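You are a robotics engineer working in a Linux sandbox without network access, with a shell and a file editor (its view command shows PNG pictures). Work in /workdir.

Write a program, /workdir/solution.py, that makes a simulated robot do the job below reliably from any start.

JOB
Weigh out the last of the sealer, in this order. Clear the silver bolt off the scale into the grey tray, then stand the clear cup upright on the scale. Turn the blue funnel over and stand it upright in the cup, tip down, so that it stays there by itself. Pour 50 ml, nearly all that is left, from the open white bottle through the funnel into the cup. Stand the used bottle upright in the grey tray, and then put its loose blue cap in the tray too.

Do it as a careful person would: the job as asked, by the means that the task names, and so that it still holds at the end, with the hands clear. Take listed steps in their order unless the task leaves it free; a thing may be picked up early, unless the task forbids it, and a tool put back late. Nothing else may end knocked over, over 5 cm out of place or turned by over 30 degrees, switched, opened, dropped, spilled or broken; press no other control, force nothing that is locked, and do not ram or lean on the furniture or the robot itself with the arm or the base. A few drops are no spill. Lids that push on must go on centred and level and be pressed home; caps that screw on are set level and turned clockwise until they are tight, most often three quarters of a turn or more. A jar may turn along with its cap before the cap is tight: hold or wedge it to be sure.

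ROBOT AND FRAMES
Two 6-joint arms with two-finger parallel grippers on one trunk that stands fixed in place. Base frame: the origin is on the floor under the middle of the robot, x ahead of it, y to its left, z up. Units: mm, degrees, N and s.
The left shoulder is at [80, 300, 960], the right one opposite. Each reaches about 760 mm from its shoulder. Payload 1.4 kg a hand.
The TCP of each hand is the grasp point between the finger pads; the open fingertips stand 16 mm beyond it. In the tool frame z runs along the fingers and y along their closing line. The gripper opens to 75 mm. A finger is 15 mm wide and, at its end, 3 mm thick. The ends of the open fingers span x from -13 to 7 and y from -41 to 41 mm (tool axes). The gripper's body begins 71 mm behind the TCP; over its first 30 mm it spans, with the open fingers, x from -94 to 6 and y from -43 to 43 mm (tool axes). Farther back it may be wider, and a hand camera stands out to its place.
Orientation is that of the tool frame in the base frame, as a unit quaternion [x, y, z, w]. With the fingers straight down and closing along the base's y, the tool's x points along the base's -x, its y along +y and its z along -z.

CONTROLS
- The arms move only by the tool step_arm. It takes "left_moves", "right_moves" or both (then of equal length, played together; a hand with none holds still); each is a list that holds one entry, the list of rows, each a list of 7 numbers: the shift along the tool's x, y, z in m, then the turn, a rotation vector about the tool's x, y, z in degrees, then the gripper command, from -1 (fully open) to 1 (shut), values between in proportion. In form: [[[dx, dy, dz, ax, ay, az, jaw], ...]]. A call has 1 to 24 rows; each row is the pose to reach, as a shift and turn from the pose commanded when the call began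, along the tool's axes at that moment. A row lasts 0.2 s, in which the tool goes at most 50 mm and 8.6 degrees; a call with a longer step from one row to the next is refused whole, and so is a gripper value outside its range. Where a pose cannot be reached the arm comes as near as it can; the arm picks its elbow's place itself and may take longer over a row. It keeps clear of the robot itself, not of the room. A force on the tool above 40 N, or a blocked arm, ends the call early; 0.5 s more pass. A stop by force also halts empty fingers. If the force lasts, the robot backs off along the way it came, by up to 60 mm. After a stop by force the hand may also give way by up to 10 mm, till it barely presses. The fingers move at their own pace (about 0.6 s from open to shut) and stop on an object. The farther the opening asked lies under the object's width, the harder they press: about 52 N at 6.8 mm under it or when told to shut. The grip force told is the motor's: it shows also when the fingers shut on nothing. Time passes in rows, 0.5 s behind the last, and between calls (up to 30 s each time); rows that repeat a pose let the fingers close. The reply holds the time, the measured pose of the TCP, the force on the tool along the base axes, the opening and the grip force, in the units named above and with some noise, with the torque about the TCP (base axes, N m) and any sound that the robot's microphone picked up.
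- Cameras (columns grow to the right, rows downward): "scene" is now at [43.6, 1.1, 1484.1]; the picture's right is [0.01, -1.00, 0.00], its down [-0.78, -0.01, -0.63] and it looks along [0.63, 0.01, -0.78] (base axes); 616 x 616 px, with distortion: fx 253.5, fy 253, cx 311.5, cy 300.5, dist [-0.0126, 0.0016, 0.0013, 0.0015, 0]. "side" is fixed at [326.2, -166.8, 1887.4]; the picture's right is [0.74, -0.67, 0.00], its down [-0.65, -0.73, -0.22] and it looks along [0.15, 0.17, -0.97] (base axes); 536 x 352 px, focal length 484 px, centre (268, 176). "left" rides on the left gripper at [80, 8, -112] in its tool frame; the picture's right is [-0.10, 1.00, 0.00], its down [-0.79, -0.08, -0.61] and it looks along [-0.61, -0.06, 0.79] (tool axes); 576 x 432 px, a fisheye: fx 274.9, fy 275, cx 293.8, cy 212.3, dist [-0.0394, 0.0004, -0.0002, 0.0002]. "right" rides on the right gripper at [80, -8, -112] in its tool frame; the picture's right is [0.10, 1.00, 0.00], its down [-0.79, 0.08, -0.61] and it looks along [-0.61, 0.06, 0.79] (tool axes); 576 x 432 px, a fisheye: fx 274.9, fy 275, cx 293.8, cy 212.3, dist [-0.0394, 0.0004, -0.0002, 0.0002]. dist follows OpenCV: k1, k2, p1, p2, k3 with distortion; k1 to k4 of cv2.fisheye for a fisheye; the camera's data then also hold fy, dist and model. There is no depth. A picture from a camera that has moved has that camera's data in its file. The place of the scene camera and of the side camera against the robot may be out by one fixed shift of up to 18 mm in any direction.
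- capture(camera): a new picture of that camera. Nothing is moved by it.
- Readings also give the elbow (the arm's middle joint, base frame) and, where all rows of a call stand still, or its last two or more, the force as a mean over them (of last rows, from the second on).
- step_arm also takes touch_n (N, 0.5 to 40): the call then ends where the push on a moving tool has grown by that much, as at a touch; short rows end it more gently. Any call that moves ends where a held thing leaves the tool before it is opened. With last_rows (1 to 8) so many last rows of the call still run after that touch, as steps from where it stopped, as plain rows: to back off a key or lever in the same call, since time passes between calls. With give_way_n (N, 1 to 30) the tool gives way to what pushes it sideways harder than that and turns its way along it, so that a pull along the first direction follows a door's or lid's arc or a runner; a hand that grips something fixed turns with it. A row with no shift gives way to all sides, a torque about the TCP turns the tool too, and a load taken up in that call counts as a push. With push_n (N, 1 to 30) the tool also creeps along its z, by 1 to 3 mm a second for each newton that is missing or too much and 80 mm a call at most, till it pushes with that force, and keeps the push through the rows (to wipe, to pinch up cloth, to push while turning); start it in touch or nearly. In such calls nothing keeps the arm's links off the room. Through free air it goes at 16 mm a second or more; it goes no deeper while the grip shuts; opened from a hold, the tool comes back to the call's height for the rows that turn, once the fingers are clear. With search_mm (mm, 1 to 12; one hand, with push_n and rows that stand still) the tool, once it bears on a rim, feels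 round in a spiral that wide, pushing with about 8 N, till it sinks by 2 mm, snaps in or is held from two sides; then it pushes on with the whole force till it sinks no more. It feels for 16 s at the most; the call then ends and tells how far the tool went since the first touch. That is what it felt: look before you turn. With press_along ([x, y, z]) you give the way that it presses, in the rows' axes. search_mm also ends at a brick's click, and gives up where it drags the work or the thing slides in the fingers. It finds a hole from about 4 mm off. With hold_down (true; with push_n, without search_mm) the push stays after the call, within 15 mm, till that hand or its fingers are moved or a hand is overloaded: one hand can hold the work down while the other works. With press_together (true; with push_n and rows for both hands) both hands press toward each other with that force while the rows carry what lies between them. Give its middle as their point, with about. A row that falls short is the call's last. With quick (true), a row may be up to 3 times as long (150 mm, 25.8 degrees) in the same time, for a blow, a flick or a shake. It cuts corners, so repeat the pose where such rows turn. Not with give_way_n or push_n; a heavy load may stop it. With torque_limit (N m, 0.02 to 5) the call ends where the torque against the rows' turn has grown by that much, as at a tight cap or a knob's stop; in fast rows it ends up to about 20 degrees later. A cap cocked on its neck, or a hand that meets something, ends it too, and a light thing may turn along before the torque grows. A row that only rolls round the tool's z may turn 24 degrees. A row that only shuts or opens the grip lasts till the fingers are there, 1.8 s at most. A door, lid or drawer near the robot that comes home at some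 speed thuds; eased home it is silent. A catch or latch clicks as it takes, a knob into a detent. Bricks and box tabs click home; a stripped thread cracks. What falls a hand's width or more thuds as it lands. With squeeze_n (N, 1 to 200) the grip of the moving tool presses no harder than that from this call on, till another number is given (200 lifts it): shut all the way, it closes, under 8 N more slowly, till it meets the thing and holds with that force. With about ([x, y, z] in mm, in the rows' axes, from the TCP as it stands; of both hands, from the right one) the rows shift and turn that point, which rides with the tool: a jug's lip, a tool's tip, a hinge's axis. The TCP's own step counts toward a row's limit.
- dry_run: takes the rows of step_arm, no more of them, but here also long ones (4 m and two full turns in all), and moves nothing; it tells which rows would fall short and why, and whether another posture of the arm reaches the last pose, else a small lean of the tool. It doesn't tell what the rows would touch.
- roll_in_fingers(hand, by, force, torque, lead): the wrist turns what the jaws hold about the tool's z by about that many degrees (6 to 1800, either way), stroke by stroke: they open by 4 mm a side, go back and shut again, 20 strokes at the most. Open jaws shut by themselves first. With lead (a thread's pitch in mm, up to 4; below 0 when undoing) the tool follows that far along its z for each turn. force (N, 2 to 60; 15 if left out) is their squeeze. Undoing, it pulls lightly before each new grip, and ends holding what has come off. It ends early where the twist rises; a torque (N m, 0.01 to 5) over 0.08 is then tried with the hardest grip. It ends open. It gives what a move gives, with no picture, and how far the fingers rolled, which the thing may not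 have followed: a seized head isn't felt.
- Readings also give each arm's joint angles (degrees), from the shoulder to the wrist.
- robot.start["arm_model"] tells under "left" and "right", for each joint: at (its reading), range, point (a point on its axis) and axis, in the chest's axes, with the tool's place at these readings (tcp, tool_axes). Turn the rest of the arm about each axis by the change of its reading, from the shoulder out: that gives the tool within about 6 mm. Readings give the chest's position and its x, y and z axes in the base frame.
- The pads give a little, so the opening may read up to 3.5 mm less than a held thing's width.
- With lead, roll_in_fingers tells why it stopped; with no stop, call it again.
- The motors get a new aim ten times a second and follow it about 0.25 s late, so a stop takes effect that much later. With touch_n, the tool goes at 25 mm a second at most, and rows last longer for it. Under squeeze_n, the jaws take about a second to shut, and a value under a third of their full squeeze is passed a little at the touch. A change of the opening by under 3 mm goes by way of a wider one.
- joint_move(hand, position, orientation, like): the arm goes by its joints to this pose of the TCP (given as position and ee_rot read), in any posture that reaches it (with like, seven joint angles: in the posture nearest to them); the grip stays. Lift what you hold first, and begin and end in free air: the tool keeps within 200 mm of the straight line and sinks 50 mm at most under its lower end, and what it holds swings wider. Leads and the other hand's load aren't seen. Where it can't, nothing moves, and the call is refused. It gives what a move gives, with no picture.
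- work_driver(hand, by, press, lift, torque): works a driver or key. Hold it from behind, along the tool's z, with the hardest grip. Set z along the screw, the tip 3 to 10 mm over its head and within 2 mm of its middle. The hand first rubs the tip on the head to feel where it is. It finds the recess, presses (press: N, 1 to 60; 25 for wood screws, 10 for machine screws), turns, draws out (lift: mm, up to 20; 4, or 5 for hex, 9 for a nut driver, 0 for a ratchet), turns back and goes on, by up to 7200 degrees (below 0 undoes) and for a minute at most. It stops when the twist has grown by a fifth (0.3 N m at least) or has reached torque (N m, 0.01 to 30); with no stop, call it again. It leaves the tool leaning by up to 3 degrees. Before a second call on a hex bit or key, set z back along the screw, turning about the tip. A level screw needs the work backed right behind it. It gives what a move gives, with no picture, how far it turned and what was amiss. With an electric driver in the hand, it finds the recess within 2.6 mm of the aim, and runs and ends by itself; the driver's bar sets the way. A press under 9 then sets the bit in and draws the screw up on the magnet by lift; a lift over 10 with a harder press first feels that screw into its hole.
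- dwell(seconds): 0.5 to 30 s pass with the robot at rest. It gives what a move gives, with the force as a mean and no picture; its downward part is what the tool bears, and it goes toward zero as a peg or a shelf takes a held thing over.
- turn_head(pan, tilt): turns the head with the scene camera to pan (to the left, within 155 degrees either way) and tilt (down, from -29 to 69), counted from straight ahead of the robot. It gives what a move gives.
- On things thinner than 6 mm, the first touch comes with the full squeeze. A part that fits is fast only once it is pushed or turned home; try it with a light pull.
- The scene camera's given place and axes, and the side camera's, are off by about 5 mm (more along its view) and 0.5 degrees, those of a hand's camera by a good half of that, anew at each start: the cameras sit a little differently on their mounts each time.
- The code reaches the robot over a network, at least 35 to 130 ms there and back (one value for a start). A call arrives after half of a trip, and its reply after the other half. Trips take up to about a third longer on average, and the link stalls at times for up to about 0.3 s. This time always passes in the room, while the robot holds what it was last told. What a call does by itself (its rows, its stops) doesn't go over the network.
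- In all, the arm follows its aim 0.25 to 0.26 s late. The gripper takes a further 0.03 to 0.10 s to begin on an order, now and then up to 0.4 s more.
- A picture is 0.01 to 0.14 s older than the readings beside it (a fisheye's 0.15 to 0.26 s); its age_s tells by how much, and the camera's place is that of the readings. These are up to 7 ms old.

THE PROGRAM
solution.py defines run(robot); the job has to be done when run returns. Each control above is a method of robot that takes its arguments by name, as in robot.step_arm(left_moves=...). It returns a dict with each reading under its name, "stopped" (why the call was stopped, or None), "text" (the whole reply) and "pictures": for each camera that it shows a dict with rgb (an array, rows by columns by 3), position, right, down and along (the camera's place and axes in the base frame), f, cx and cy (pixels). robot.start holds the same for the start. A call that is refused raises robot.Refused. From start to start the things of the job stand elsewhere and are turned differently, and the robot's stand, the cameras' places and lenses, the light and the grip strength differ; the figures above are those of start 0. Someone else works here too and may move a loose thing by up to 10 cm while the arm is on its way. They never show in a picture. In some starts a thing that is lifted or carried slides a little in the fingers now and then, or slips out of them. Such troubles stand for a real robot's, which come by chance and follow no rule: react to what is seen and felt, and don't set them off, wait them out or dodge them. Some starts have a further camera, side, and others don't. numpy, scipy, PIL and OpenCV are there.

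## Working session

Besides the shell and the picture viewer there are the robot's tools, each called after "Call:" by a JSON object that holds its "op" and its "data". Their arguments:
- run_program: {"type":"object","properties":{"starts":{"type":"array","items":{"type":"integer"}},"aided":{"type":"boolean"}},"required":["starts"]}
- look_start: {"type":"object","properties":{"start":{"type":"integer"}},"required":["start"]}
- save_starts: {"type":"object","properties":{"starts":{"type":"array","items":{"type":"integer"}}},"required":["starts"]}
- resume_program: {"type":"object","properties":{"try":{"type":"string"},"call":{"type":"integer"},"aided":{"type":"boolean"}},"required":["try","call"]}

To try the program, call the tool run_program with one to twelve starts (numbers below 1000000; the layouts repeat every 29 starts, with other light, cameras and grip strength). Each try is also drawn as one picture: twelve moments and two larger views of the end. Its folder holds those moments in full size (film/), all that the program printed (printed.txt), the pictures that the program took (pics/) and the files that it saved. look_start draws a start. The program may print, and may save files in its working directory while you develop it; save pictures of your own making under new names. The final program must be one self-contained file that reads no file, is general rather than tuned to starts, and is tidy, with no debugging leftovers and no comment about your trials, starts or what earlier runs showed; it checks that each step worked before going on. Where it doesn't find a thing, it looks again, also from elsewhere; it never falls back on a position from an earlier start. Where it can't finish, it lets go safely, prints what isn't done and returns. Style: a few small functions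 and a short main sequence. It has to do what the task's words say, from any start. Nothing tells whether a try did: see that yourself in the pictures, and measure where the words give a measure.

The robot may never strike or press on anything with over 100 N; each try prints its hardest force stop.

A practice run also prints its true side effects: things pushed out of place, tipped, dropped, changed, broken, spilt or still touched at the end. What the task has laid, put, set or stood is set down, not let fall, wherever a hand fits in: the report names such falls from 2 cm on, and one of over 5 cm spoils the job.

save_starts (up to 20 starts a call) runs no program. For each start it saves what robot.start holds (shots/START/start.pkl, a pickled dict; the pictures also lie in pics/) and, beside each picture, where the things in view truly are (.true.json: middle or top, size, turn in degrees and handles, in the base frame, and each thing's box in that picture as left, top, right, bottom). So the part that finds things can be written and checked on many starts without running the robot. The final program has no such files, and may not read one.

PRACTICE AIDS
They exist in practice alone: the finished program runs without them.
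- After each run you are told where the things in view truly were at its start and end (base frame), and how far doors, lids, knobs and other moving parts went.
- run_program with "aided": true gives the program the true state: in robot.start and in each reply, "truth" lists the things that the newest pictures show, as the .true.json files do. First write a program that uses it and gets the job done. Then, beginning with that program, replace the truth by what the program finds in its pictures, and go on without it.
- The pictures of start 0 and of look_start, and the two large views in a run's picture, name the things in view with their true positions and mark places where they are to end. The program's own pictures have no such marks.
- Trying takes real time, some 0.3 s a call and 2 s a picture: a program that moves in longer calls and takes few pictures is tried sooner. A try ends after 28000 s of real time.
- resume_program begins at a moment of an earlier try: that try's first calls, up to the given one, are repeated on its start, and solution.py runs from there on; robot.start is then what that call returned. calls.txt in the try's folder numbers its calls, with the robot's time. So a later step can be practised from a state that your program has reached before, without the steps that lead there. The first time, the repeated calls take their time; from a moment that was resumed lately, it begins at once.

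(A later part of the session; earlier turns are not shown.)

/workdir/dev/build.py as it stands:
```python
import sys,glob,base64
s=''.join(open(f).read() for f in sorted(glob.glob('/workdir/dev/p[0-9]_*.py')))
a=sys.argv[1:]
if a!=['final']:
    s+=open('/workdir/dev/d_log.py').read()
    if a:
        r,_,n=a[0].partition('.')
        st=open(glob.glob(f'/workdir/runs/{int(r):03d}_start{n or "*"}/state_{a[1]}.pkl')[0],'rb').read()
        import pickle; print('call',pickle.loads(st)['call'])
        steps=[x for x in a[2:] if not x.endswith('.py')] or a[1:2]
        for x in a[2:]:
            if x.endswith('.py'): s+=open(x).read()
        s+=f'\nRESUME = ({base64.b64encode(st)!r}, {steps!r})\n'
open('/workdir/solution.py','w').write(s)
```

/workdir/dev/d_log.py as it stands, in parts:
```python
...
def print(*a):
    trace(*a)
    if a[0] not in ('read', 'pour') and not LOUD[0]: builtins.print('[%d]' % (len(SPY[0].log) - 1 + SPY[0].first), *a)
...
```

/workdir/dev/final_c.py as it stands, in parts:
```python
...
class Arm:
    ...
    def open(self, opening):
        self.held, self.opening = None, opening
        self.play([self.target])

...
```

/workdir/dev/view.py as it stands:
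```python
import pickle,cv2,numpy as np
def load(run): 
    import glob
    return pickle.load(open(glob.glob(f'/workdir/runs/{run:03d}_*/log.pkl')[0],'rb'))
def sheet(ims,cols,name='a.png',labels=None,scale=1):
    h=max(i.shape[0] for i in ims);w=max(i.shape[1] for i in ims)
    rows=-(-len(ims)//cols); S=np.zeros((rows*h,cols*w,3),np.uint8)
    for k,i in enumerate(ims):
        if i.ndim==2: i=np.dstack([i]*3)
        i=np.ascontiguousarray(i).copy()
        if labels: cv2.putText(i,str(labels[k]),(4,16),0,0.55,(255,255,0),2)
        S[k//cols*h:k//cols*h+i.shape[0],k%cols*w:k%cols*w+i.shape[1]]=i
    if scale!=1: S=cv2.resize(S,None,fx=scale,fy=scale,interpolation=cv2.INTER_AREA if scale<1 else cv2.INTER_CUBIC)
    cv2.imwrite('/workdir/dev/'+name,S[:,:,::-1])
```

```bash
cd /workdir/dev; python3 ev.py 33; grep -h 'locate bolt' ../runs/033_start33[68]/trace.txt | head -24; python3 build.py final; cp ../solution.py final_d.py; wc -l ../solution.py; python3 -m pyflakes ../solution.py 2>&1 | head; grep -nE 'open\(|pickle|truth|trace\(|imwrite' ../solution.py
```

```text
start336 |CLEAR_BOLT r+bolt(8) [24]bolt[-1,0,0] t0>3 [36]boltv[0,0,0] t4>0 |STAND_CUP l+cup(62) [65]cupv[1,-1,-2] |STAND_FUNNEL l+funnel(16) r+funnel(5) |SEAT_FUNNEL [127]funnelv[1,2,0] |POUR r+bottle(64) [149]bottle[-1,2,0] |STOW_BOTTLE |STOW_CAP r+cap(33) [328]bolt[0,3,0] END funnel 179.0 cup [  5. -11.] 

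start338 |CLEAR_BOLT l+bolt(8) [20]bolt[1,-1,0] t0>5 [29]boltv[0,0,-1] t4>0 r+bolt(8) [50]bolt[-2,-2,0] t0>2 [61]boltv[2,-5,-8] t15>60 [62]bolt[-3,-2,0] |STAND_CUP [72]cup[-9,53,0] l+cup(61) |STAND_FUNNEL l+funnel(17) r+funnel(8) |SEAT_FUNNEL |POUR r+bottle(63) |STOW_BOTTLE |STOW_CAP r+cap(33) [367]cap[0,2,0] END funnel 180.0 cup [  9. -11.] 

start339 |CLEAR_BOLT r+bolt(8) [24]bolt[0,-2,0] [34]boltv[1,0,0] t2>0 |STAND_CUP [45]cup[46,89,0] l+cup(61) |STAND_FUNNEL l+funnel(16) r+funnel(7) |SEAT_FUNNEL |POUR r+bottle(65) |STOW_BOTTLE |STOW_CAP r+cap(32) [341]bolt[0,2,0] [341]tray[1,3,0] [341]capv[1,3,0] END funnel 179.0 cup [17. -3.] 

start341 |CLEAR_BOLT r+bolt(8) [35]boltv[-1,-1,-6] t8>0 |STAND_CUP l+cup(62) |STAND_FUNNEL l+funnel(16) [84]funnel[0,-2,1] r+funnel(7) |SEAT_FUNNEL [122]funnelv[0,1,-2] |POUR r+bottle(64) |STOW_BOTTLE |STOW_CAP r+cap(32) [332]tray[0,-2,0] [332]capv[0,-2,0] [333]bottle[0,-2,0] END funnel 180.0 cup [  7. -12.] 

[8] locate bolt 3 4 0.83 [ 0.3 -0.7 -0.5] 184
[12] locate bolt 1 9 0.79 [ 0.3 -1.7 -0.5] 1
[15] locate bolt 1 9 0.20 [-115.8  -95.6  -18.5] 211
[18] locate bolt 1 9 0.33 [ 3.9  2.9 -0.5] 187
[40] locate bolt 1 1 0.63 [ 6.2 -6.8 -2. ] 0
[8] locate bolt 3 4 0.52 [-8.  -1.  -0.5] 187
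[12] locate bolt 1 9 0.61 [-1.  -1.  -0.5] 4
[15] locate bolt 1 9 0.34 [ -48.  -148.    -0.5] -35
[33] locate bolt 1 9 0.79 [-6.8  5.  -0.5] 0
[38] locate bolt 1 9 0.83 [-3.9  0.8 -0.5] -3
[41] locate bolt 1 9 0.69 [-7.   1.9 -0.5] -3
[65] locate bolt 1 1 0.70 [1.4 3.3 0. ] 1
1476 ../solution.py
python3.13: No module named pyflakes
341:    def trace(self, rows):
378:    uv, normals = view.trace(rows)
419:    uv, normals = view.trace(rows)
447:        fit = view.edges(slopes, view.pixels(rows[:, :3] + shifts[:, None]), view.trace(rows)[1], rows)[1].mean(1)
779:    def open(self, opening):
786:            self.open(min(max(self.opening, self.gap + 25), 75))
910:                arm.open(75)
1180:    arm.open(release_gap(arm.gap))
1298:    left.open(45)
1322:    arm.open(16)
1323:    arm.open(50)
```

Call:
{"op": "run_program", "data": {"starts": [347,348,349,350,351,352,353,354,355,356,357,358]}}

```text
start 347: the program ran to its end; ended at 556 s after 376 calls; force stops 0; side effects: none; picture: runs/034_start347/film.png
truly, at the start (base frame, mm): bolt middle [633.0, 60.0, 827.0], turned -57.0 degrees; scrap tray middle [596.0, -323.0, 822.0], turned 63.0 degrees; mixing cup middle [410.0, 180.0, 835.0], turned -90.0 degrees; kitchen scale pan top [588.0, 50.0, 818.0], turned -90.0 degrees; funnel middle [550.0, 240.0, 862.0], turned -90.0 degrees; laminate sealer bottle middle [413.0, -258.0, 884.0], turned -166.0 degrees; lid middle [410.0, -30.0, 808.0], turned -90.0 degrees; toggle clamp lever middle [729.0, -297.0, 917.0], turned to -0.0 degrees (shut 0.0, open 62.0); kitchen scale tare button middle [484.0, -5.0, 819.0], slid to -0.0 (shut 0.0, open 2.0); kitchen scale middle [570.0, 50.0, 809.0], turned -90.0 degrees; burr stand middle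 [650.0, 480.0, 815.0], turned -90.0 degrees; medium router burr middle [650.0, 525.0, 833.0], turned -90.0 degrees; toggle clamp arm middle [868.0, -297.0, 916.0], turned to 0.0 degrees (shut -1.0, open 100.0); carbon offcut middle [815.0, -479.0, 911.0], turned -90.0 degrees; black router burr middle [790.0, -19.0, 850.0], turned 0.0 degrees; spindle tool middle [790.0, 141.0, 867.0], turned 0.0 degrees
truly, at the end (base frame, mm): bolt middle [585.0, -326.0, 813.0], turned 11.0 degrees; scrap tray middle [598.0, -320.0, 822.0], turned 62.0 degrees; mixing cup middle [580.0, 39.0, 853.0], turned -98.0 degrees; kitchen scale pan top [588.0, 50.0, 818.0], turned -90.0 degrees; funnel middle [578.0, 54.0, 884.0], turned 122.0 degrees; laminate sealer bottle middle [599.0, -376.0, 888.0], turned 134.0 degrees; lid middle [622.0, -277.0, 812.0], turned -140.0 degrees; thick router burr middle [650.0, 465.0, 833.0], turned -90.0 degrees; toggle clamp lever middle [729.0, -297.0, 917.0], turned to -0.0 degrees (shut 0.0, open 62.0); slim router burr middle [650.0, 495.0, 833.0], turned -90.0 degrees; burr stand middle [650.0, 480.0, 815.0], turned -90.0 degrees; medium router burr middle [650.0, 525.0, 833.0], turned -90.0 degrees; kitchen scale tare button middle [484.0, -5.0, 819.0], slid to -0.0 (shut 0.0, open 2.0)
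truly, parts that move: toggle clamp lever turns from 0 (shut) to 62 (open) degrees: -0 at the start, -0 to -0 on the way, -0 at the end; kitchen scale tare button slides from 0 (shut) to 2 (open) mm: -0 at the start, -0 to -0 on the way, -0 at the end; toggle clamp arm turns from -1 (shut) to 100 (open) degrees: 0 at the start, 0 to 0 on the way, 0 at the end
The scale has gained 50 g of sealer.

start 348: the program ran to its end; ended at 467 s after 339 calls; force stops 0; side effects: none; picture: runs/034_start348/film.png
truly, at the start (base frame, mm): bolt middle [585.0, 22.0, 827.0], turned -134.0 degrees; scrap tray middle [646.0, -270.0, 822.0], turned -101.0 degrees; mixing cup middle [460.0, 180.0, 835.0], turned -90.0 degrees; kitchen scale pan top [638.0, 50.0, 818.0], turned -90.0 degrees; funnel middle [600.0, 240.0, 862.0], turned -90.0 degrees; laminate sealer bottle middle [459.0, -245.0, 884.0], turned -52.0 degrees; lid middle [460.0, -30.0, 808.0], turned -90.0 degrees; kitchen scale tare button middle [534.0, -5.0, 819.0], slid to -0.0 (shut 0.0, open 2.0); kitchen scale middle [620.0, 50.0, 809.0], turned -90.0 degrees; thick router burr middle [700.0, 465.0, 833.0], turned -90.0 degrees; burr stand middle [700.0, 480.0, 815.0], turned -90.0 degrees; slim router burr middle [700.0, 495.0, 833.0], turned -90.0 degrees; medium router burr middle [700.0, 525.0, 833.0], turned -90.0 degrees
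truly, at the end (base frame, mm): bolt middle [660.0, -270.0, 813.0], turned -163.0 degrees; scrap tray middle [645.0, -270.0, 822.0], turned -101.0 degrees; mixing cup middle [615.0, 34.0, 853.0], turned -99.0 degrees; kitchen scale pan top [638.0, 50.0, 818.0], turned -90.0 degrees; funnel middle [614.0, 47.0, 884.0], turned 127.0 degrees; laminate sealer bottle middle [664.0, -326.0, 888.0], turned -78.0 degrees; lid middle [643.0, -232.0, 812.0], turned -117.0 degrees
truly, parts that move: kitchen scale tare button slides from 0 (shut) to 2 (open) mm: -0 at the start, -0 to -0 on the way, -0 at the end; toggle clamp lever turns from 0 (shut) to 62 (open) degrees: -0 at the start, -0 to -0 on the way, -0 at the end; toggle clamp arm turns from -1 (shut) to 100 (open) degrees: 0 at the start, 0 to 0 on the way, 0 at the end
The scale has gained 51 g of sealer.

start 349: the program ran to its end; ended at 455 s after 325 calls; force stops 0; side effects: none; picture: runs/034_start349/film.png
truly, at the start (base frame, mm): bolt middle [523.0, 47.0, 827.0], turned -81.0 degrees; scrap tray middle [589.0, -175.0, 822.0], turned -94.0 degrees; mixing cup middle [410.0, 180.0, 835.0], turned -90.0 degrees; kitchen scale pan top [588.0, 50.0, 818.0], turned -90.0 degrees; funnel middle [550.0, 240.0, 862.0], turned -90.0 degrees; laminate sealer bottle middle [367.0, -230.0, 884.0], turned -23.0 degrees; lid middle [410.0, -30.0, 808.0], turned -90.0 degrees; toggle clamp lever middle [729.0, -297.0, 917.0], turned to -0.0 degrees (shut 0.0, open 62.0); kitchen scale tare button middle [484.0, -5.0, 819.0], slid to -0.0 (shut 0.0, open 2.0); thick router burr middle [650.0, 465.0, 833.0], turned -90.0 degrees; kitchen scale middle [570.0, 50.0, 809.0], turned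 -90.0 degrees; burr stand middle [650.0, 480.0, 815.0], turned -90.0 degrees; medium router burr middle [650.0, 525.0, 833.0], turned -90.0 degrees; toggle clamp arm middle [868.0, -297.0, 916.0], turned to 0.0 degrees (shut -1.0, open 100.0); carbon offcut middle [815.0, -479.0, 911.0], turned -90.0 degrees; black router burr middle [790.0, -19.0, 850.0], turned 0.0 degrees
truly, at the end (base frame, mm): bolt middle [558.0, -200.0, 813.0], turned -101.0 degrees; scrap tray middle [589.0, -175.0, 822.0], turned -94.0 degrees; mixing cup middle [582.0, 42.0, 853.0], turned -98.0 degrees; kitchen scale pan top [588.0, 50.0, 818.0], turned -90.0 degrees; funnel middle [580.0, 55.0, 884.0], turned 121.0 degrees; laminate sealer bottle middle [612.0, -228.0, 888.0], turned -69.0 degrees; lid middle [578.0, -136.0, 812.0], turned -96.0 degrees; thick router burr middle [650.0, 465.0, 833.0], turned -90.0 degrees; toggle clamp lever middle [729.0, -297.0, 917.0], turned to -0.0 degrees (shut 0.0, open 62.0); burr stand middle [650.0, 480.0, 815.0], turned -90.0 degrees; kitchen scale tare button middle [484.0, -5.0, 819.0], slid to -0.0 (shut 0.0, open 2.0); medium router burr middle [650.0, 525.0, 833.0], turned -90.0 degrees
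truly, parts that move: toggle clamp lever turns from 0 (shut) to 62 (open) degrees: -0 at the start, -0 to -0 on the way, -0 at the end; kitchen scale tare button slides from 0 (shut) to 2 (open) mm: -0 at the start, -0 to -0 on the way, -0 at the end; toggle clamp arm turns from -1 (shut) to 100 (open) degrees: 0 at the start, 0 to 0 on the way, 0 at the end
The scale has gained 51 g of sealer.

start 350: the program ran to its end; ended at 502 s after 362 calls; force stops 0; side effects: none; picture: runs/034_start350/film.png
truly, at the start (base frame, mm): bolt middle [606.0, 85.0, 827.0], turned 62.0 degrees; scrap tray middle [662.0, -266.0, 822.0], turned -71.0 degrees; mixing cup middle [460.0, 180.0, 835.0], turned -90.0 degrees; kitchen scale pan top [638.0, 50.0, 818.0], turned -90.0 degrees; funnel middle [600.0, 240.0, 862.0], turned -90.0 degrees; laminate sealer bottle middle [418.0, -211.0, 884.0], turned -84.0 degrees; lid middle [460.0, -30.0, 808.0], turned -90.0 degrees; kitchen scale tare button middle [534.0, -5.0, 819.0], slid to -0.0 (shut 0.0, open 2.0); kitchen scale middle [620.0, 50.0, 809.0], turned -90.0 degrees; thick router burr middle [700.0, 465.0, 833.0], turned -90.0 degrees; burr stand middle [700.0, 480.0, 815.0], turned -90.0 degrees; slim router burr middle [700.0, 495.0, 833.0], turned -90.0 degrees; medium router burr middle [700.0, 525.0, 833.0], turned -90.0 degrees; toggle clamp lever middle [779.0, -297.0, 917.0], turned to -0.0 degrees (shut 0.0, open 62.0)
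truly, at the end (base frame, mm): bolt middle [628.0, -206.0, 812.0], turned 34.0 degrees; scrap tray middle [662.0, -263.0, 822.0], turned -71.0 degrees; mixing cup middle [615.0, 33.0, 853.0], turned -112.0 degrees; kitchen scale pan top [638.0, 50.0, 818.0], turned -90.0 degrees; funnel middle [613.0, 49.0, 884.0], turned 121.0 degrees; laminate sealer bottle middle [655.0, -323.0, 888.0], turned -131.0 degrees; lid middle [671.0, -233.0, 812.0], turned -133.0 degrees
truly, parts that move: kitchen scale tare button slides from 0 (shut) to 2 (open) mm: -0 at the start, -0 to -0 on the way, -0 at the end; toggle clamp lever turns from 0 (shut) to 62 (open) degrees: -0 at the start, -0 to -0 on the way, -0 at the end; toggle clamp arm turns from -1 (shut) to 100 (open) degrees: 0 at the start, 0 to 0 on the way, 0 at the end
The scale has gained 50 g of sealer.

start 351: the program ran to its end; ended at 529 s after 352 calls; force stops 0; side effects: none; picture: runs/034_start351/film.png
truly, at the start (base frame, mm): bolt middle [544.0, -66.0, 827.0], turned -9.0 degrees; scrap tray middle [562.0, -365.0, 822.0], turned 72.0 degrees; mixing cup middle [360.0, 130.0, 835.0], turned -90.0 degrees; kitchen scale pan top [538.0, 0.0, 818.0], turned -90.0 degrees; funnel middle [500.0, 190.0, 862.0], turned -90.0 degrees; laminate sealer bottle middle [309.0, -224.0, 884.0], turned -108.0 degrees; lid middle [360.0, -80.0, 808.0], turned -90.0 degrees; thick router burr middle [600.0, 415.0, 833.0], turned -90.0 degrees; burr stand middle [600.0, 430.0, 815.0], turned -90.0 degrees; slim router burr middle [600.0, 445.0, 833.0], turned -90.0 degrees; kitchen scale tare button middle [434.0, -55.0, 819.0], slid to -0.0 (shut 0.0, open 2.0); medium router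 burr middle [600.0, 475.0, 833.0], turned -90.0 degrees; toggle clamp lever middle [679.0, -347.0, 917.0], turned to -0.0 degrees (shut 0.0, open 62.0); kitchen scale middle [520.0, 0.0, 809.0], turned -90.0 degrees; spindle tool middle [740.0, 91.0, 867.0], turned 0.0 degrees; black router burr middle [740.0, -69.0, 850.0], turned 0.0 degrees
truly, at the end (base frame, mm): bolt middle [554.0, -363.0, 813.0], turned -9.0 degrees; scrap tray middle [563.0, -365.0, 822.0], turned 72.0 degrees; mixing cup middle [539.0, -3.0, 853.0], turned -92.0 degrees; kitchen scale pan top [538.0, 0.0, 818.0], turned -90.0 degrees; funnel middle [539.0, 11.0, 884.0], turned 98.0 degrees; laminate sealer bottle middle [554.0, -309.0, 888.0], turned -171.0 degrees; lid middle [544.0, -415.0, 812.0], turned -153.0 degrees; thick router burr middle [600.0, 415.0, 833.0], turned -90.0 degrees; toggle clamp lever middle [679.0, -347.0, 917.0], turned to -0.0 degrees (shut 0.0, open 62.0); slim router burr middle [600.0, 445.0, 833.0], turned -90.0 degrees; burr stand middle [600.0, 430.0, 815.0], turned -90.0 degrees; medium router burr middle [600.0, 475.0, 833.0], turned -90.0 degrees; kitchen scale tare button middle [434.0, -55.0, 819.0], slid to -0.0 (shut 0.0, open 2.0)
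truly, parts that move: kitchen scale tare button slides from 0 (shut) to 2 (open) mm: -0 at the start, -0 to -0 on the way, -0 at the end; toggle clamp lever turns from 0 (shut) to 62 (open) degrees: -0 at the start, -0 to -0 on the way, -0 at the end; toggle clamp arm turns from -1 (shut) to 100 (open) degrees: 0 at the start, 0 to 0 on the way, 0 at the end
The scale has gained 52 g of sealer.

start 352: the program ran to its end; ended at 476 s after 338 calls; force stops 0; side effects: none; picture: runs/034_start352/film.png
truly, at the start (base frame, mm): bolt middle [609.0, 46.0, 827.0], turned -117.0 degrees; scrap tray middle [507.0, -240.0, 822.0], turned -60.0 degrees; mixing cup middle [360.0, 230.0, 835.0], turned -90.0 degrees; kitchen scale pan top [538.0, 100.0, 818.0], turned -90.0 degrees; funnel middle [500.0, 290.0, 862.0], turned -90.0 degrees; laminate sealer bottle middle [321.0, -101.0, 884.0], turned 59.0 degrees; lid middle [360.0, 20.0, 808.0], turned -90.0 degrees; kitchen scale middle [520.0, 100.0, 809.0], turned -90.0 degrees; kitchen scale tare button middle [434.0, 45.0, 819.0], slid to -0.0 (shut 0.0, open 2.0); toggle clamp lever middle [679.0, -247.0, 917.0], turned to -0.0 degrees (shut 0.0, open 62.0); thick router burr middle [600.0, 515.0, 833.0], turned -90.0 degrees; burr stand middle [600.0, 530.0, 815.0], turned -90.0 degrees; slim router burr middle [600.0, 545.0, 833.0], turned -90.0 degrees; medium router burr middle [600.0, 575.0, 833.0], turned -90.0 degrees; spindle tool middle [740.0, 191.0, 867.0], turned 0.0 degrees; carbon offcut middle [765.0, -429.0, 911.0], turned -90.0 degrees
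truly, at the end (base frame, mm): bolt middle [515.0, -238.0, 813.0], turned -157.0 degrees; scrap tray middle [506.0, -239.0, 822.0], turned -60.0 degrees; mixing cup middle [532.0, 91.0, 853.0], turned -103.0 degrees; kitchen scale pan top [538.0, 100.0, 818.0], turned -90.0 degrees; funnel middle [526.0, 99.0, 884.0], turned 146.0 degrees; laminate sealer bottle middle [505.0, -179.0, 888.0], turned 5.0 degrees; lid middle [533.0, -285.0, 812.0], turned -119.0 degrees; toggle clamp lever middle [679.0, -247.0, 917.0], turned to -0.0 degrees (shut 0.0, open 62.0); kitchen scale middle [520.0, 100.0, 809.0], turned -90.0 degrees; kitchen scale tare button middle [434.0, 45.0, 819.0], slid to -0.0 (shut 0.0, open 2.0); thick router burr middle [600.0, 515.0, 833.0], turned -90.0 degrees; slim router burr middle [600.0, 545.0, 833.0], turned -90.0 degrees; burr stand middle [600.0, 530.0, 815.0], turned -90.0 degrees; medium router burr middle [600.0, 575.0, 833.0], turned -90.0 degrees
truly, parts that move: kitchen scale tare button slides from 0 (shut) to 2 (open) mm: -0 at the start, -0 to -0 on the way, -0 at the end; toggle clamp lever turns from 0 (shut) to 62 (open) degrees: -0 at the start, -0 to -0 on the way, -0 at the end; toggle clamp arm turns from -1 (shut) to 100 (open) degrees: 0 at the start, 0 to 0 on the way, 0 at the end
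The scale has gained 50 g of sealer.

start 353: the program ran to its end; ended at 562 s after 386 calls; force stops 0; side effects: none; picture: runs/034_start353/film.png
truly, at the start (base frame, mm): bolt middle [571.0, 42.0, 827.0], turned -131.0 degrees; scrap tray middle [574.0, -325.0, 822.0], turned -137.0 degrees; mixing cup middle [410.0, 180.0, 835.0], turned -90.0 degrees; kitchen scale pan top [588.0, 50.0, 818.0], turned -90.0 degrees; funnel middle [550.0, 240.0, 862.0], turned -90.0 degrees; laminate sealer bottle middle [381.0, -127.0, 884.0], turned 118.0 degrees; lid middle [410.0, -30.0, 808.0], turned -90.0 degrees; kitchen scale tare button middle [484.0, -5.0, 819.0], slid to -0.0 (shut 0.0, open 2.0); kitchen scale middle [570.0, 50.0, 809.0], turned -90.0 degrees; burr stand middle [650.0, 480.0, 815.0], turned -90.0 degrees; toggle clamp lever middle [729.0, -297.0, 917.0], turned to -0.0 degrees (shut 0.0, open 62.0); medium router burr middle [650.0, 525.0, 833.0], turned -90.0 degrees; spindle tool middle [790.0, 141.0, 867.0], turned 0.0 degrees
truly, at the end (base frame, mm): bolt middle [539.0, -321.0, 813.0], turned -139.0 degrees; scrap tray middle [574.0, -325.0, 822.0], turned -137.0 degrees; mixing cup middle [579.0, 39.0, 853.0], turned -98.0 degrees; kitchen scale pan top [588.0, 50.0, 818.0], turned -90.0 degrees; funnel middle [578.0, 50.0, 884.0], turned 121.0 degrees; laminate sealer bottle middle [558.0, -382.0, 888.0], turned 50.0 degrees; lid middle [602.0, -280.0, 812.0], turned -141.0 degrees; toggle clamp lever middle [729.0, -297.0, 917.0], turned to -0.0 degrees (shut 0.0, open 62.0); burr stand middle [650.0, 480.0, 815.0], turned -90.0 degrees; kitchen scale tare button middle [484.0, -5.0, 819.0], slid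 to -0.0 (shut 0.0, open 2.0)
truly, parts that move: kitchen scale tare button slides from 0 (shut) to 2 (open) mm: -0 at the start, -0 to -0 on the way, -0 at the end; toggle clamp lever turns from 0 (shut) to 62 (open) degrees: -0 at the start, -0 to -0 on the way, -0 at the end; toggle clamp arm turns from -1 (shut) to 100 (open) degrees: 0 at the start, 0 to 0 on the way, 0 at the end
Trouble: the right arm stopped: stopped in row 5 (right hand): the held thing left the tool; the commanded pose is now the measured one
The scale has gained 51 g of sealer.

start 354: the program ran to its end; ended at 522 s after 368 calls; force stops 0; side effects: none; picture: runs/034_start354/film.png
truly, at the start (base frame, mm): bolt middle [559.0, 34.0, 827.0], turned -136.0 degrees; scrap tray middle [629.0, -295.0, 822.0], turned -82.0 degrees; mixing cup middle [410.0, 180.0, 835.0], turned -90.0 degrees; kitchen scale pan top [588.0, 50.0, 818.0], turned -90.0 degrees; funnel middle [550.0, 240.0, 862.0], turned -90.0 degrees; laminate sealer bottle middle [399.0, -225.0, 884.0], turned -59.0 degrees; lid middle [410.0, -30.0, 808.0], turned -90.0 degrees; toggle clamp lever middle [729.0, -297.0, 917.0], turned to -0.0 degrees (shut 0.0, open 62.0); kitchen scale tare button middle [484.0, -5.0, 819.0], slid to -0.0 (shut 0.0, open 2.0); kitchen scale middle [570.0, 50.0, 809.0], turned -90.0 degrees; burr stand middle [650.0, 480.0, 815.0], turned -90.0 degrees; medium router burr middle [650.0, 525.0, 833.0], turned -90.0 degrees; toggle clamp arm middle [868.0, -297.0, 916.0], turned to 0.0 degrees (shut -1.0, open 100.0); carbon offcut middle [815.0, -479.0, 911.0], turned -90.0 degrees; black router burr middle [790.0, -19.0, 850.0], turned 0.0 degrees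; spindle tool middle [790.0, 141.0, 867.0], turned 0.0 degrees
truly, at the end (base frame, mm): bolt middle [615.0, -288.0, 813.0], turned 179.0 degrees; scrap tray middle [629.0, -290.0, 822.0], turned -83.0 degrees; mixing cup middle [580.0, 40.0, 853.0], turned -98.0 degrees; kitchen scale pan top [588.0, 50.0, 818.0], turned -90.0 degrees; funnel middle [578.0, 53.0, 884.0], turned 123.0 degrees; laminate sealer bottle middle [610.0, -350.0, 888.0], turned -110.0 degrees; lid middle [595.0, -243.0, 812.0], turned -125.0 degrees; toggle clamp lever middle [729.0, -297.0, 917.0], turned to -0.0 degrees (shut 0.0, open 62.0); thick router burr middle [650.0, 465.0, 833.0], turned -90.0 degrees; slim router burr middle [650.0, 495.0, 833.0], turned -90.0 degrees; burr stand middle [650.0, 480.0, 815.0], turned -90.0 degrees; medium router burr middle [650.0, 525.0, 833.0], turned -90.0 degrees; kitchen scale tare button middle [484.0, -5.0, 819.0], slid to -0.0 (shut 0.0, open 2.0)
truly, parts that move: toggle clamp lever turns from 0 (shut) to 62 (open) degrees: -0 at the start, -0 to -0 on the way, -0 at the end; kitchen scale tare button slides from 0 (shut) to 2 (open) mm: -0 at the start, -0 to -0 on the way, -0 at the end; toggle clamp arm turns from -1 (shut) to 100 (open) degrees: 0 at the start, 0 to 0 on the way, 0 at the end
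The scale has gained 51 g of sealer.

start 355: the program ran to its end; ended at 550 s after 413 calls; force stops 0; side effects: none; picture: runs/034_start355/film.png
truly, at the start (base frame, mm): bolt middle [576.0, 133.0, 827.0], turned -15.0 degrees; scrap tray middle [643.0, -197.0, 822.0], turned 90.0 degrees; mixing cup middle [410.0, 230.0, 835.0], turned -90.0 degrees; kitchen scale pan top [588.0, 100.0, 818.0], turned -90.0 degrees; funnel middle [550.0, 290.0, 862.0], turned -90.0 degrees; laminate sealer bottle middle [502.0, -66.0, 884.0], turned -98.0 degrees; lid middle [410.0, 20.0, 808.0], turned -90.0 degrees; kitchen scale tare button middle [484.0, 45.0, 819.0], slid to -0.0 (shut 0.0, open 2.0); toggle clamp lever middle [729.0, -247.0, 917.0], turned to -0.0 degrees (shut 0.0, open 62.0); kitchen scale middle [570.0, 100.0, 809.0], turned -90.0 degrees; thick router burr middle [650.0, 515.0, 833.0], turned -90.0 degrees; burr stand middle [650.0, 530.0, 815.0], turned -90.0 degrees; slim router burr middle [650.0, 545.0, 833.0], turned -90.0 degrees; medium router burr middle [650.0, 575.0, 833.0], turned -90.0 degrees; carbon offcut middle [815.0, -429.0, 911.0], turned -90.0 degrees
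truly, at the end (base frame, mm): bolt middle [642.0, -194.0, 813.0], turned -4.0 degrees; scrap tray middle [643.0, -197.0, 822.0], turned 90.0 degrees; mixing cup middle [573.0, 82.0, 853.0], turned -101.0 degrees; kitchen scale pan top [588.0, 100.0, 818.0], turned -90.0 degrees; funnel middle [565.0, 91.0, 884.0], turned 146.0 degrees; laminate sealer bottle middle [620.0, -250.0, 888.0], turned -121.0 degrees; lid middle [644.0, -145.0, 812.0], turned -117.0 degrees; kitchen scale tare button middle [484.0, 45.0, 819.0], slid to -0.0 (shut 0.0, open 2.0); kitchen scale middle [570.0, 100.0, 809.0], turned -90.0 degrees; toggle clamp lever middle [729.0, -247.0, 917.0], turned to -0.0 degrees (shut 0.0, open 62.0); thick router burr middle [650.0, 515.0, 833.0], turned -90.0 degrees
truly, parts that move: kitchen scale tare button slides from 0 (shut) to 2 (open) mm: -0 at the start, -0 to -0 on the way, -0 at the end; toggle clamp lever turns from 0 (shut) to 62 (open) degrees: -0 at the start, -0 to -0 on the way, -0 at the end; toggle clamp arm turns from -1 (shut) to 100 (open) degrees: 0 at the start, 0 to 0 on the way, 0 at the end
The scale has gained 51 g of sealer.

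start 356: the program ran to its end; ended at 504 s after 360 calls; force stops 0; side effects: none; picture: runs/034_start356/film.png
truly, at the start (base frame, mm): bolt middle [604.0, 54.0, 827.0], turned -170.0 degrees; scrap tray middle [599.0, -242.0, 822.0], turned 13.0 degrees; mixing cup middle [410.0, 180.0, 835.0], turned -90.0 degrees; kitchen scale pan top [588.0, 50.0, 818.0], turned -90.0 degrees; funnel middle [550.0, 240.0, 862.0], turned -90.0 degrees; laminate sealer bottle middle [405.0, -145.0, 884.0], turned 171.0 degrees; lid middle [410.0, -30.0, 808.0], turned -90.0 degrees; kitchen scale middle [570.0, 50.0, 809.0], turned -90.0 degrees; kitchen scale tare button middle [484.0, -5.0, 819.0], slid to -0.0 (shut 0.0, open 2.0); burr stand middle [650.0, 480.0, 815.0], turned -90.0 degrees; toggle clamp lever middle [729.0, -297.0, 917.0], turned to -0.0 degrees (shut 0.0, open 62.0); medium router burr middle [650.0, 525.0, 833.0], turned -90.0 degrees; spindle tool middle [790.0, 141.0, 867.0], turned 0.0 degrees
truly, at the end (base frame, mm): bolt middle [599.0, -242.0, 813.0], turned 126.0 degrees; scrap tray middle [598.0, -242.0, 822.0], turned 13.0 degrees; mixing cup middle [580.0, 39.0, 853.0], turned -98.0 degrees; kitchen scale pan top [588.0, 50.0, 818.0], turned -90.0 degrees; funnel middle [574.0, 52.0, 884.0], turned 125.0 degrees; laminate sealer bottle middle [646.0, -205.0, 888.0], turned 151.0 degrees; lid middle [548.0, -254.0, 812.0], turned -108.0 degrees; toggle clamp lever middle [729.0, -297.0, 917.0], turned to -0.0 degrees (shut 0.0, open 62.0); burr stand middle [650.0, 480.0, 815.0], turned -90.0 degrees; kitchen scale tare button middle [484.0, -5.0, 819.0], slid to -0.0 (shut 0.0, open 2.0)
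truly, parts that move: kitchen scale tare button slides from 0 (shut) to 2 (open) mm: -0 at the start, -0 to -0 on the way, -0 at the end; toggle clamp lever turns from 0 (shut) to 62 (open) degrees: -0 at the start, -0 to -0 on the way, -0 at the end; toggle clamp arm turns from -1 (shut) to 100 (open) degrees: 0 at the start, 0 to 0 on the way, 0 at the end
The scale has gained 51 g of sealer.

start 357: the program ran to its end; ended at 526 s after 348 calls; force stops 0; side effects: none; picture: runs/034_start357/film.png
truly, at the start (base frame, mm): bolt middle [633.0, 158.0, 827.0], turned -157.0 degrees; scrap tray middle [611.0, -277.0, 822.0], turned 94.0 degrees; mixing cup middle [410.0, 230.0, 835.0], turned -90.0 degrees; kitchen scale pan top [588.0, 100.0, 818.0], turned -90.0 degrees; funnel middle [550.0, 290.0, 862.0], turned -90.0 degrees; laminate sealer bottle middle [460.0, -193.0, 884.0], turned 6.0 degrees; lid middle [410.0, 20.0, 808.0], turned -90.0 degrees; kitchen scale tare button middle [484.0, 45.0, 819.0], slid to -0.0 (shut 0.0, open 2.0); kitchen scale middle [570.0, 100.0, 809.0], turned -90.0 degrees; toggle clamp lever middle [729.0, -247.0, 917.0], turned to -0.0 degrees (shut 0.0, open 62.0); thick router burr middle [650.0, 515.0, 833.0], turned -90.0 degrees; burr stand middle [650.0, 530.0, 815.0], turned -90.0 degrees; slim router burr middle [650.0, 545.0, 833.0], turned -90.0 degrees; medium router burr middle [650.0, 575.0, 833.0], turned -90.0 degrees
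truly, at the end (base frame, mm): bolt middle [588.0, -307.0, 813.0], turned 89.0 degrees; scrap tray middle [611.0, -277.0, 822.0], turned 94.0 degrees; mixing cup middle [571.0, 84.0, 853.0], turned -102.0 degrees; kitchen scale pan top [588.0, 100.0, 818.0], turned -90.0 degrees; funnel middle [566.0, 97.0, 884.0], turned 132.0 degrees; laminate sealer bottle middle [642.0, -327.0, 888.0], turned -15.0 degrees; lid middle [583.0, -242.0, 812.0], turned -126.0 degrees; kitchen scale tare button middle [484.0, 45.0, 819.0], slid to -0.0 (shut 0.0, open 2.0); kitchen scale middle [570.0, 100.0, 809.0], turned -90.0 degrees; toggle clamp lever middle [729.0, -247.0, 917.0], turned to -0.0 degrees (shut 0.0, open 62.0); thick router burr middle [650.0, 515.0, 833.0], turned -90.0 degrees
truly, parts that move: kitchen scale tare button slides from 0 (shut) to 2 (open) mm: -0 at the start, -0 to -0 on the way, -0 at the end; toggle clamp lever turns from 0 (shut) to 62 (open) degrees: -0 at the start, -0 to -0 on the way, -0 at the end; toggle clamp arm turns from -1 (shut) to 100 (open) degrees: 0 at the start, 0 to 0 on the way, 0 at the end
The scale has gained 50 g of sealer.

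start 358: the program ran to its end; ended at 552 s after 360 calls; force stops 0; side effects: none; picture: runs/034_start358/film.png
truly, at the start (base frame, mm): bolt middle [538.0, 38.0, 827.0], turned -15.0 degrees; scrap tray middle [601.0, -188.0, 822.0], turned -178.0 degrees; mixing cup middle [410.0, 180.0, 835.0], turned -90.0 degrees; kitchen scale pan top [588.0, 50.0, 818.0], turned -90.0 degrees; funnel middle [550.0, 240.0, 862.0], turned -90.0 degrees; laminate sealer bottle middle [449.0, -168.0, 884.0], turned 5.0 degrees; lid middle [410.0, -30.0, 808.0], turned -90.0 degrees; kitchen scale tare button middle [484.0, -5.0, 819.0], slid to -0.0 (shut 0.0, open 2.0); kitchen scale middle [570.0, 50.0, 809.0], turned -90.0 degrees; burr stand middle [650.0, 480.0, 815.0], turned -90.0 degrees; toggle clamp lever middle [729.0, -297.0, 917.0], turned to -0.0 degrees (shut 0.0, open 62.0); spindle tool middle [790.0, 141.0, 867.0], turned 0.0 degrees
truly, at the end (base frame, mm): bolt middle [636.0, -213.0, 813.0], turned 4.0 degrees; scrap tray middle [603.0, -188.0, 822.0], turned -178.0 degrees; mixing cup middle [579.0, 40.0, 853.0], turned -98.0 degrees; kitchen scale pan top [588.0, 50.0, 818.0], turned -90.0 degrees; funnel middle [576.0, 52.0, 884.0], turned 120.0 degrees; laminate sealer bottle middle [651.0, -161.0, 888.0], turned -1.0 degrees; lid middle [551.0, -202.0, 812.0], turned -115.0 degrees; toggle clamp lever middle [729.0, -297.0, 917.0], turned to -0.0 degrees (shut 0.0, open 62.0); burr stand middle [650.0, 480.0, 815.0], turned -90.0 degrees
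truly, parts that move: kitchen scale tare button slides from 0 (shut) to 2 (open) mm: -0 at the start, -0 to -0 on the way, -0 at the end; toggle clamp lever turns from 0 (shut) to 62 (open) degrees: -0 at the start, -0 to -0 on the way, -0 at the end; toggle clamp arm turns from -1 (shut) to 100 (open) degrees: 0 at the start, 0 to 0 on the way, 0 at the end
Trouble: the right arm stopped: stopped in row 5 (right hand): the held thing left the tool; the commanded pose is now the measured one
The scale has gained 50 g of sealer.
```

```bash
cd /workdir/dev; python3 - <<'E'
import glob,cv2,json,shutil,numpy as np
from view import sheet
ims=[];lab=[]
for st in range(347,359):
    d=f'/workdir/runs/034_start{st}/pics/'
    im=cv2.imread(sorted(glob.glob(d+'*_scene.png'))[-1])[:,:,::-1]
    a=cv2.resize(im[222:352,250:450],None,fx=2.4,fy=2.4,interpolation=cv2.INTER_CUBIC)
    ims.append(a); lab.append(str(st))
sheet(ims,3,labels=lab,scale=1); shutil.copy('a.png','b.png')
ims=[];lab=[]
for st in range(347,359):
    d=f'/workdir/runs/034_start{st}/pics/'
    f=[f for f in sorted(glob.glob(d+'*_left.json')) if json.load(open(f))['position'][2]<1125][-1]
    im=cv2.imread(f[:-4]+'png')[:,:,::-1]
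    ims.append(cv2.resize(im[0:190,150:430][::-1,::-1],None,fx=1.7,fy=1.7,interpolation=cv2.INTER_CUBIC)); lab.append(str(st))
sheet(ims,3,labels=lab,scale=1); shutil.copy('a.png','c.png')
for st in (353,358):
    print(st,' '.join(f.split('/')[-1][:5]+(str(np.round(json.load(open(f))['position']).astype(int)) if 'right' in f else '') for f in sorted(glob.glob(f'/workdir/runs/034_start{st}/pics/*.json'))[4:26]))
E
```

```text
353 005_s 008_l 010_r[ 232 -401 1144] 011_s 015_r[469 -94 976] 019_r[ 472 -102  897] 023_r[497 -61 955] 027_r[498 -56 878] 031_r[515 -35 851] 040_l 050_s 052_l 054_r[ 247 -404 1139] 058_r[500 -70 958] 061_r[505 -72 876] 065_r[522 -50 850] 074_r[ 445 -432  916] 083_r[ 413 -456  936] 087_s 090_l 093_l 097_l
358 005_s 008_l 010_r[ 232 -399 1144] 011_s 015_r[362  74 959] 019_r[363  75 882] 023_r[393  67 857] 030_l 039_s 041_l 043_r[ 234 -402 1144] 047_r[364  82 963] 051_r[363  84 884] 054_r[390  72 858] 064_r[ 502 -246  936] 075_r[ 473 -248  960] 079_s 082_l 085_l 089_l 099_l 112_l
```

View /workdir/dev/b.png

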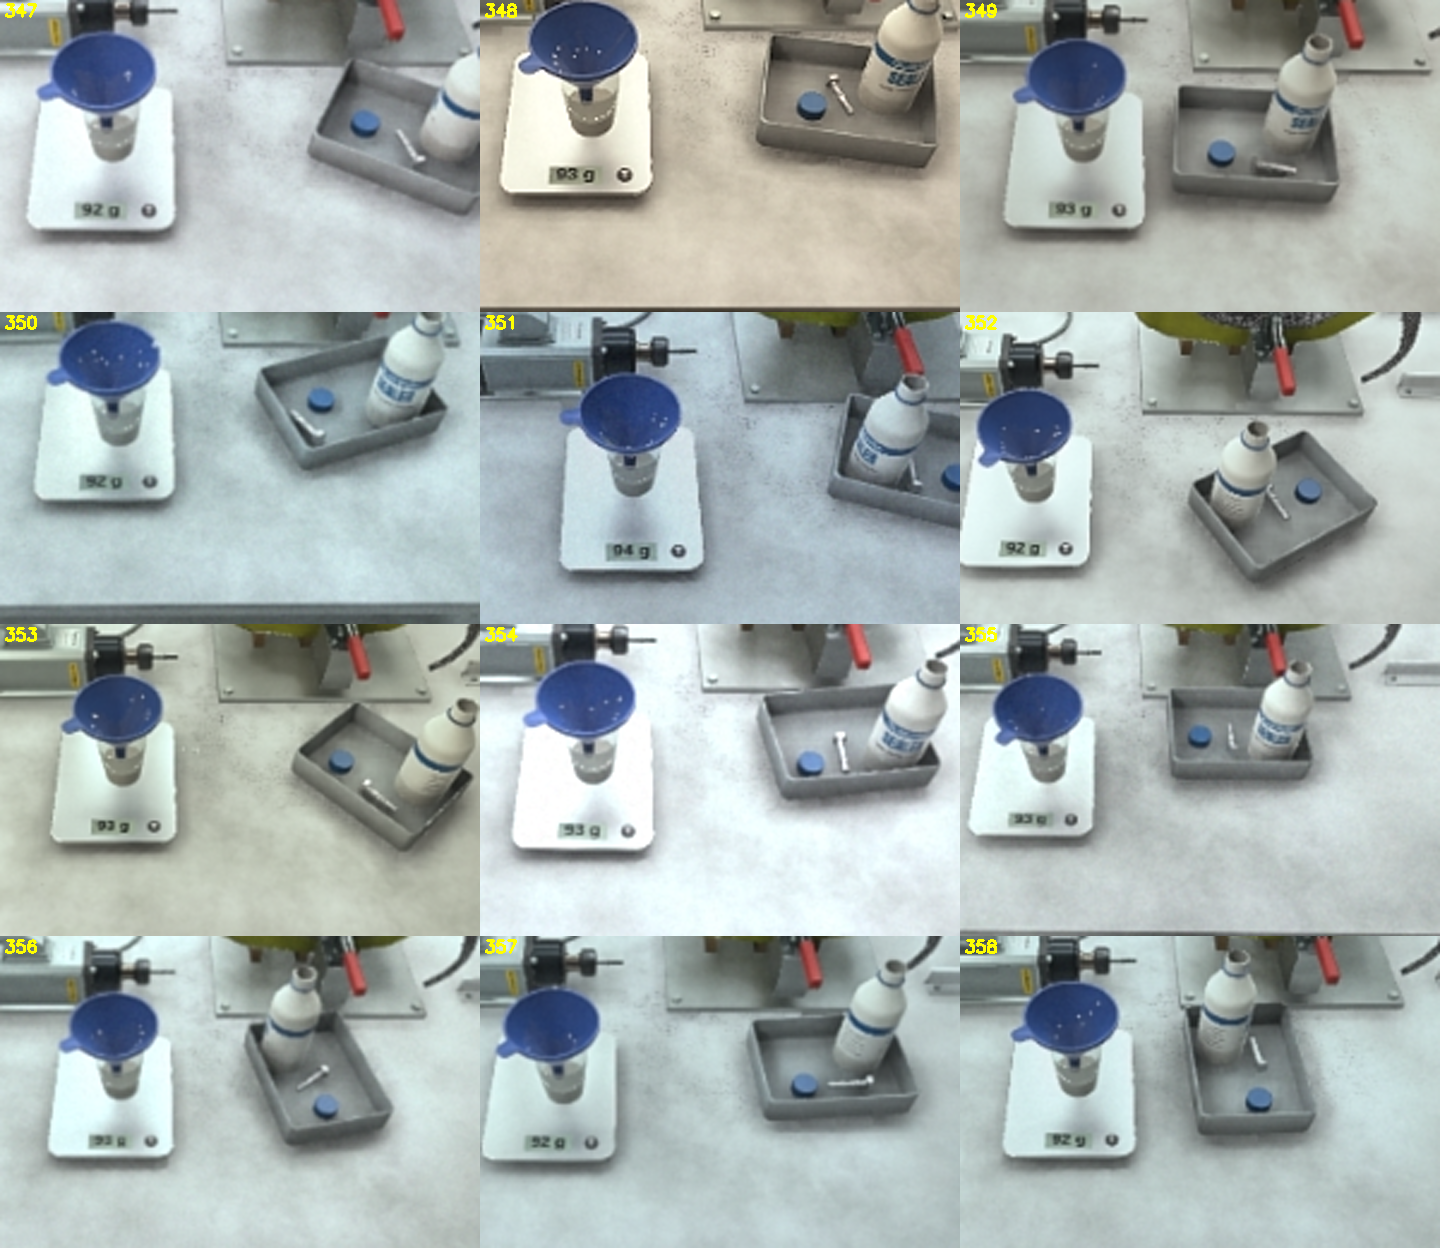

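View /workdir/dev/c.png

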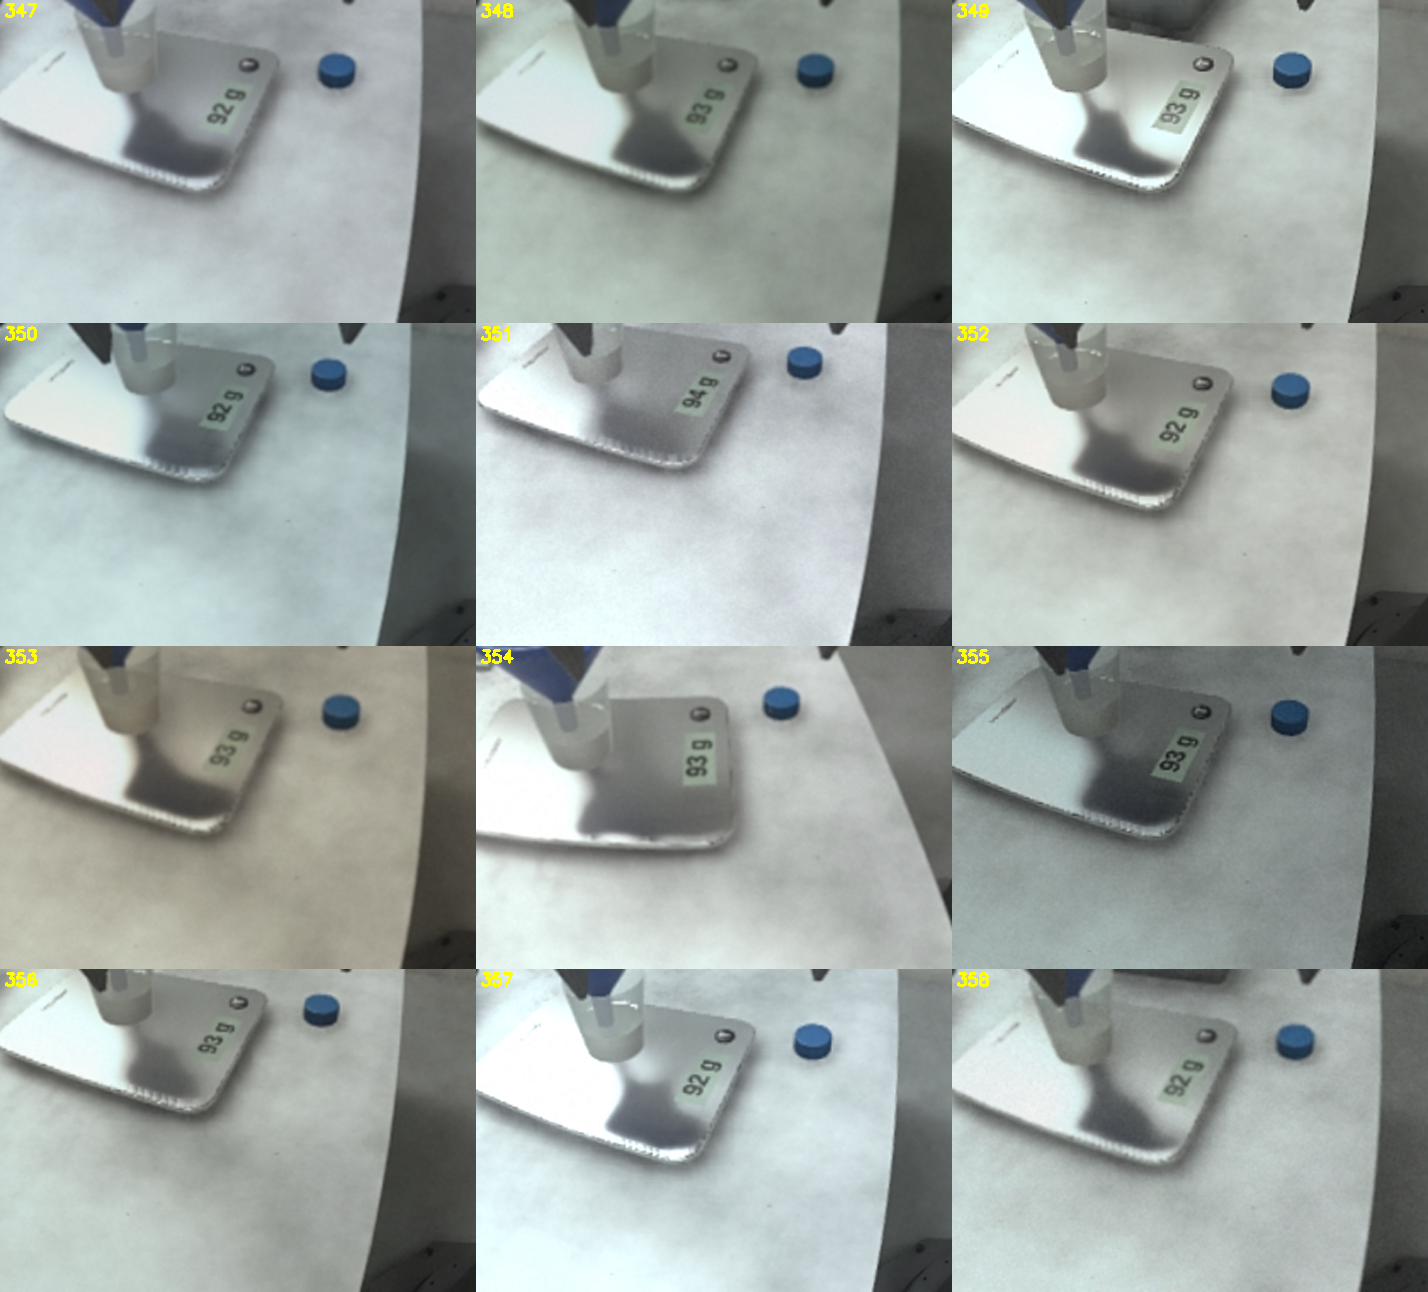

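```bash
cd /workdir/dev; cmp ../solution.py ../runs/034_start358/solution.py && echo "delivered file = tested file"; grep -n '#' ../solution.py | grep -v '# ----' | cut -c1-150; python3 - <<'E'
import glob,cv2
from view import sheet
ims=[];lab=[]
for st,A in ((353,(11,19,27,50)),(358,(11,19,23,39))):
    for a in A:
        im=cv2.imread(glob.glob(f'/workdir/runs/034_start{st}/pics/{a:03d}_*.png')[0])[:,:,::-1]
        if im.shape[0]==616: im=cv2.resize(im[240:348,238:382],None,fx=4,fy=4,interpolation=cv2.INTER_CUBIC)
        ims.append(im); lab.append(f'{st} {a}')
sheet(ims,4,labels=lab,scale=.65)
E
```

```text
delivered file = tested file
18:DOSE = 50  # ml; the sealer is water based, so the scale gains a gram for each
19:BENCH = 800.0  # height of its top
21:SCORE = itemgetter(0)  # options are kept as tuples that begin with their score
90:# Degrees by which each joint trails its command; degrees that it gives for a gram, per mm that a degree lifts the load.
140:# Kinds of edge: weights of the steps in brightness and in blueness toward the inside; 1 if either sign will do.
258:# The machines along the back of the bench and the drop in front of it, with their places from the scale.
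533:# The digits, the g and the minus of the scale's display, each as one stroke through points xy of a 10 by 10 grid.
828:# Where an empty hand waits and looks on from: ahead, to its own side, height, and its turn toward the middle.
1052:# For things that stand: the heights to aim at and the pitches of the hand, best first; how far it stops short of its
1053:# aim; its opening; the range of held widths; the length of the approach.
1395:    if arm.grip[2, 3] > 119:  # it hangs by its shoulder, where it can swing
```

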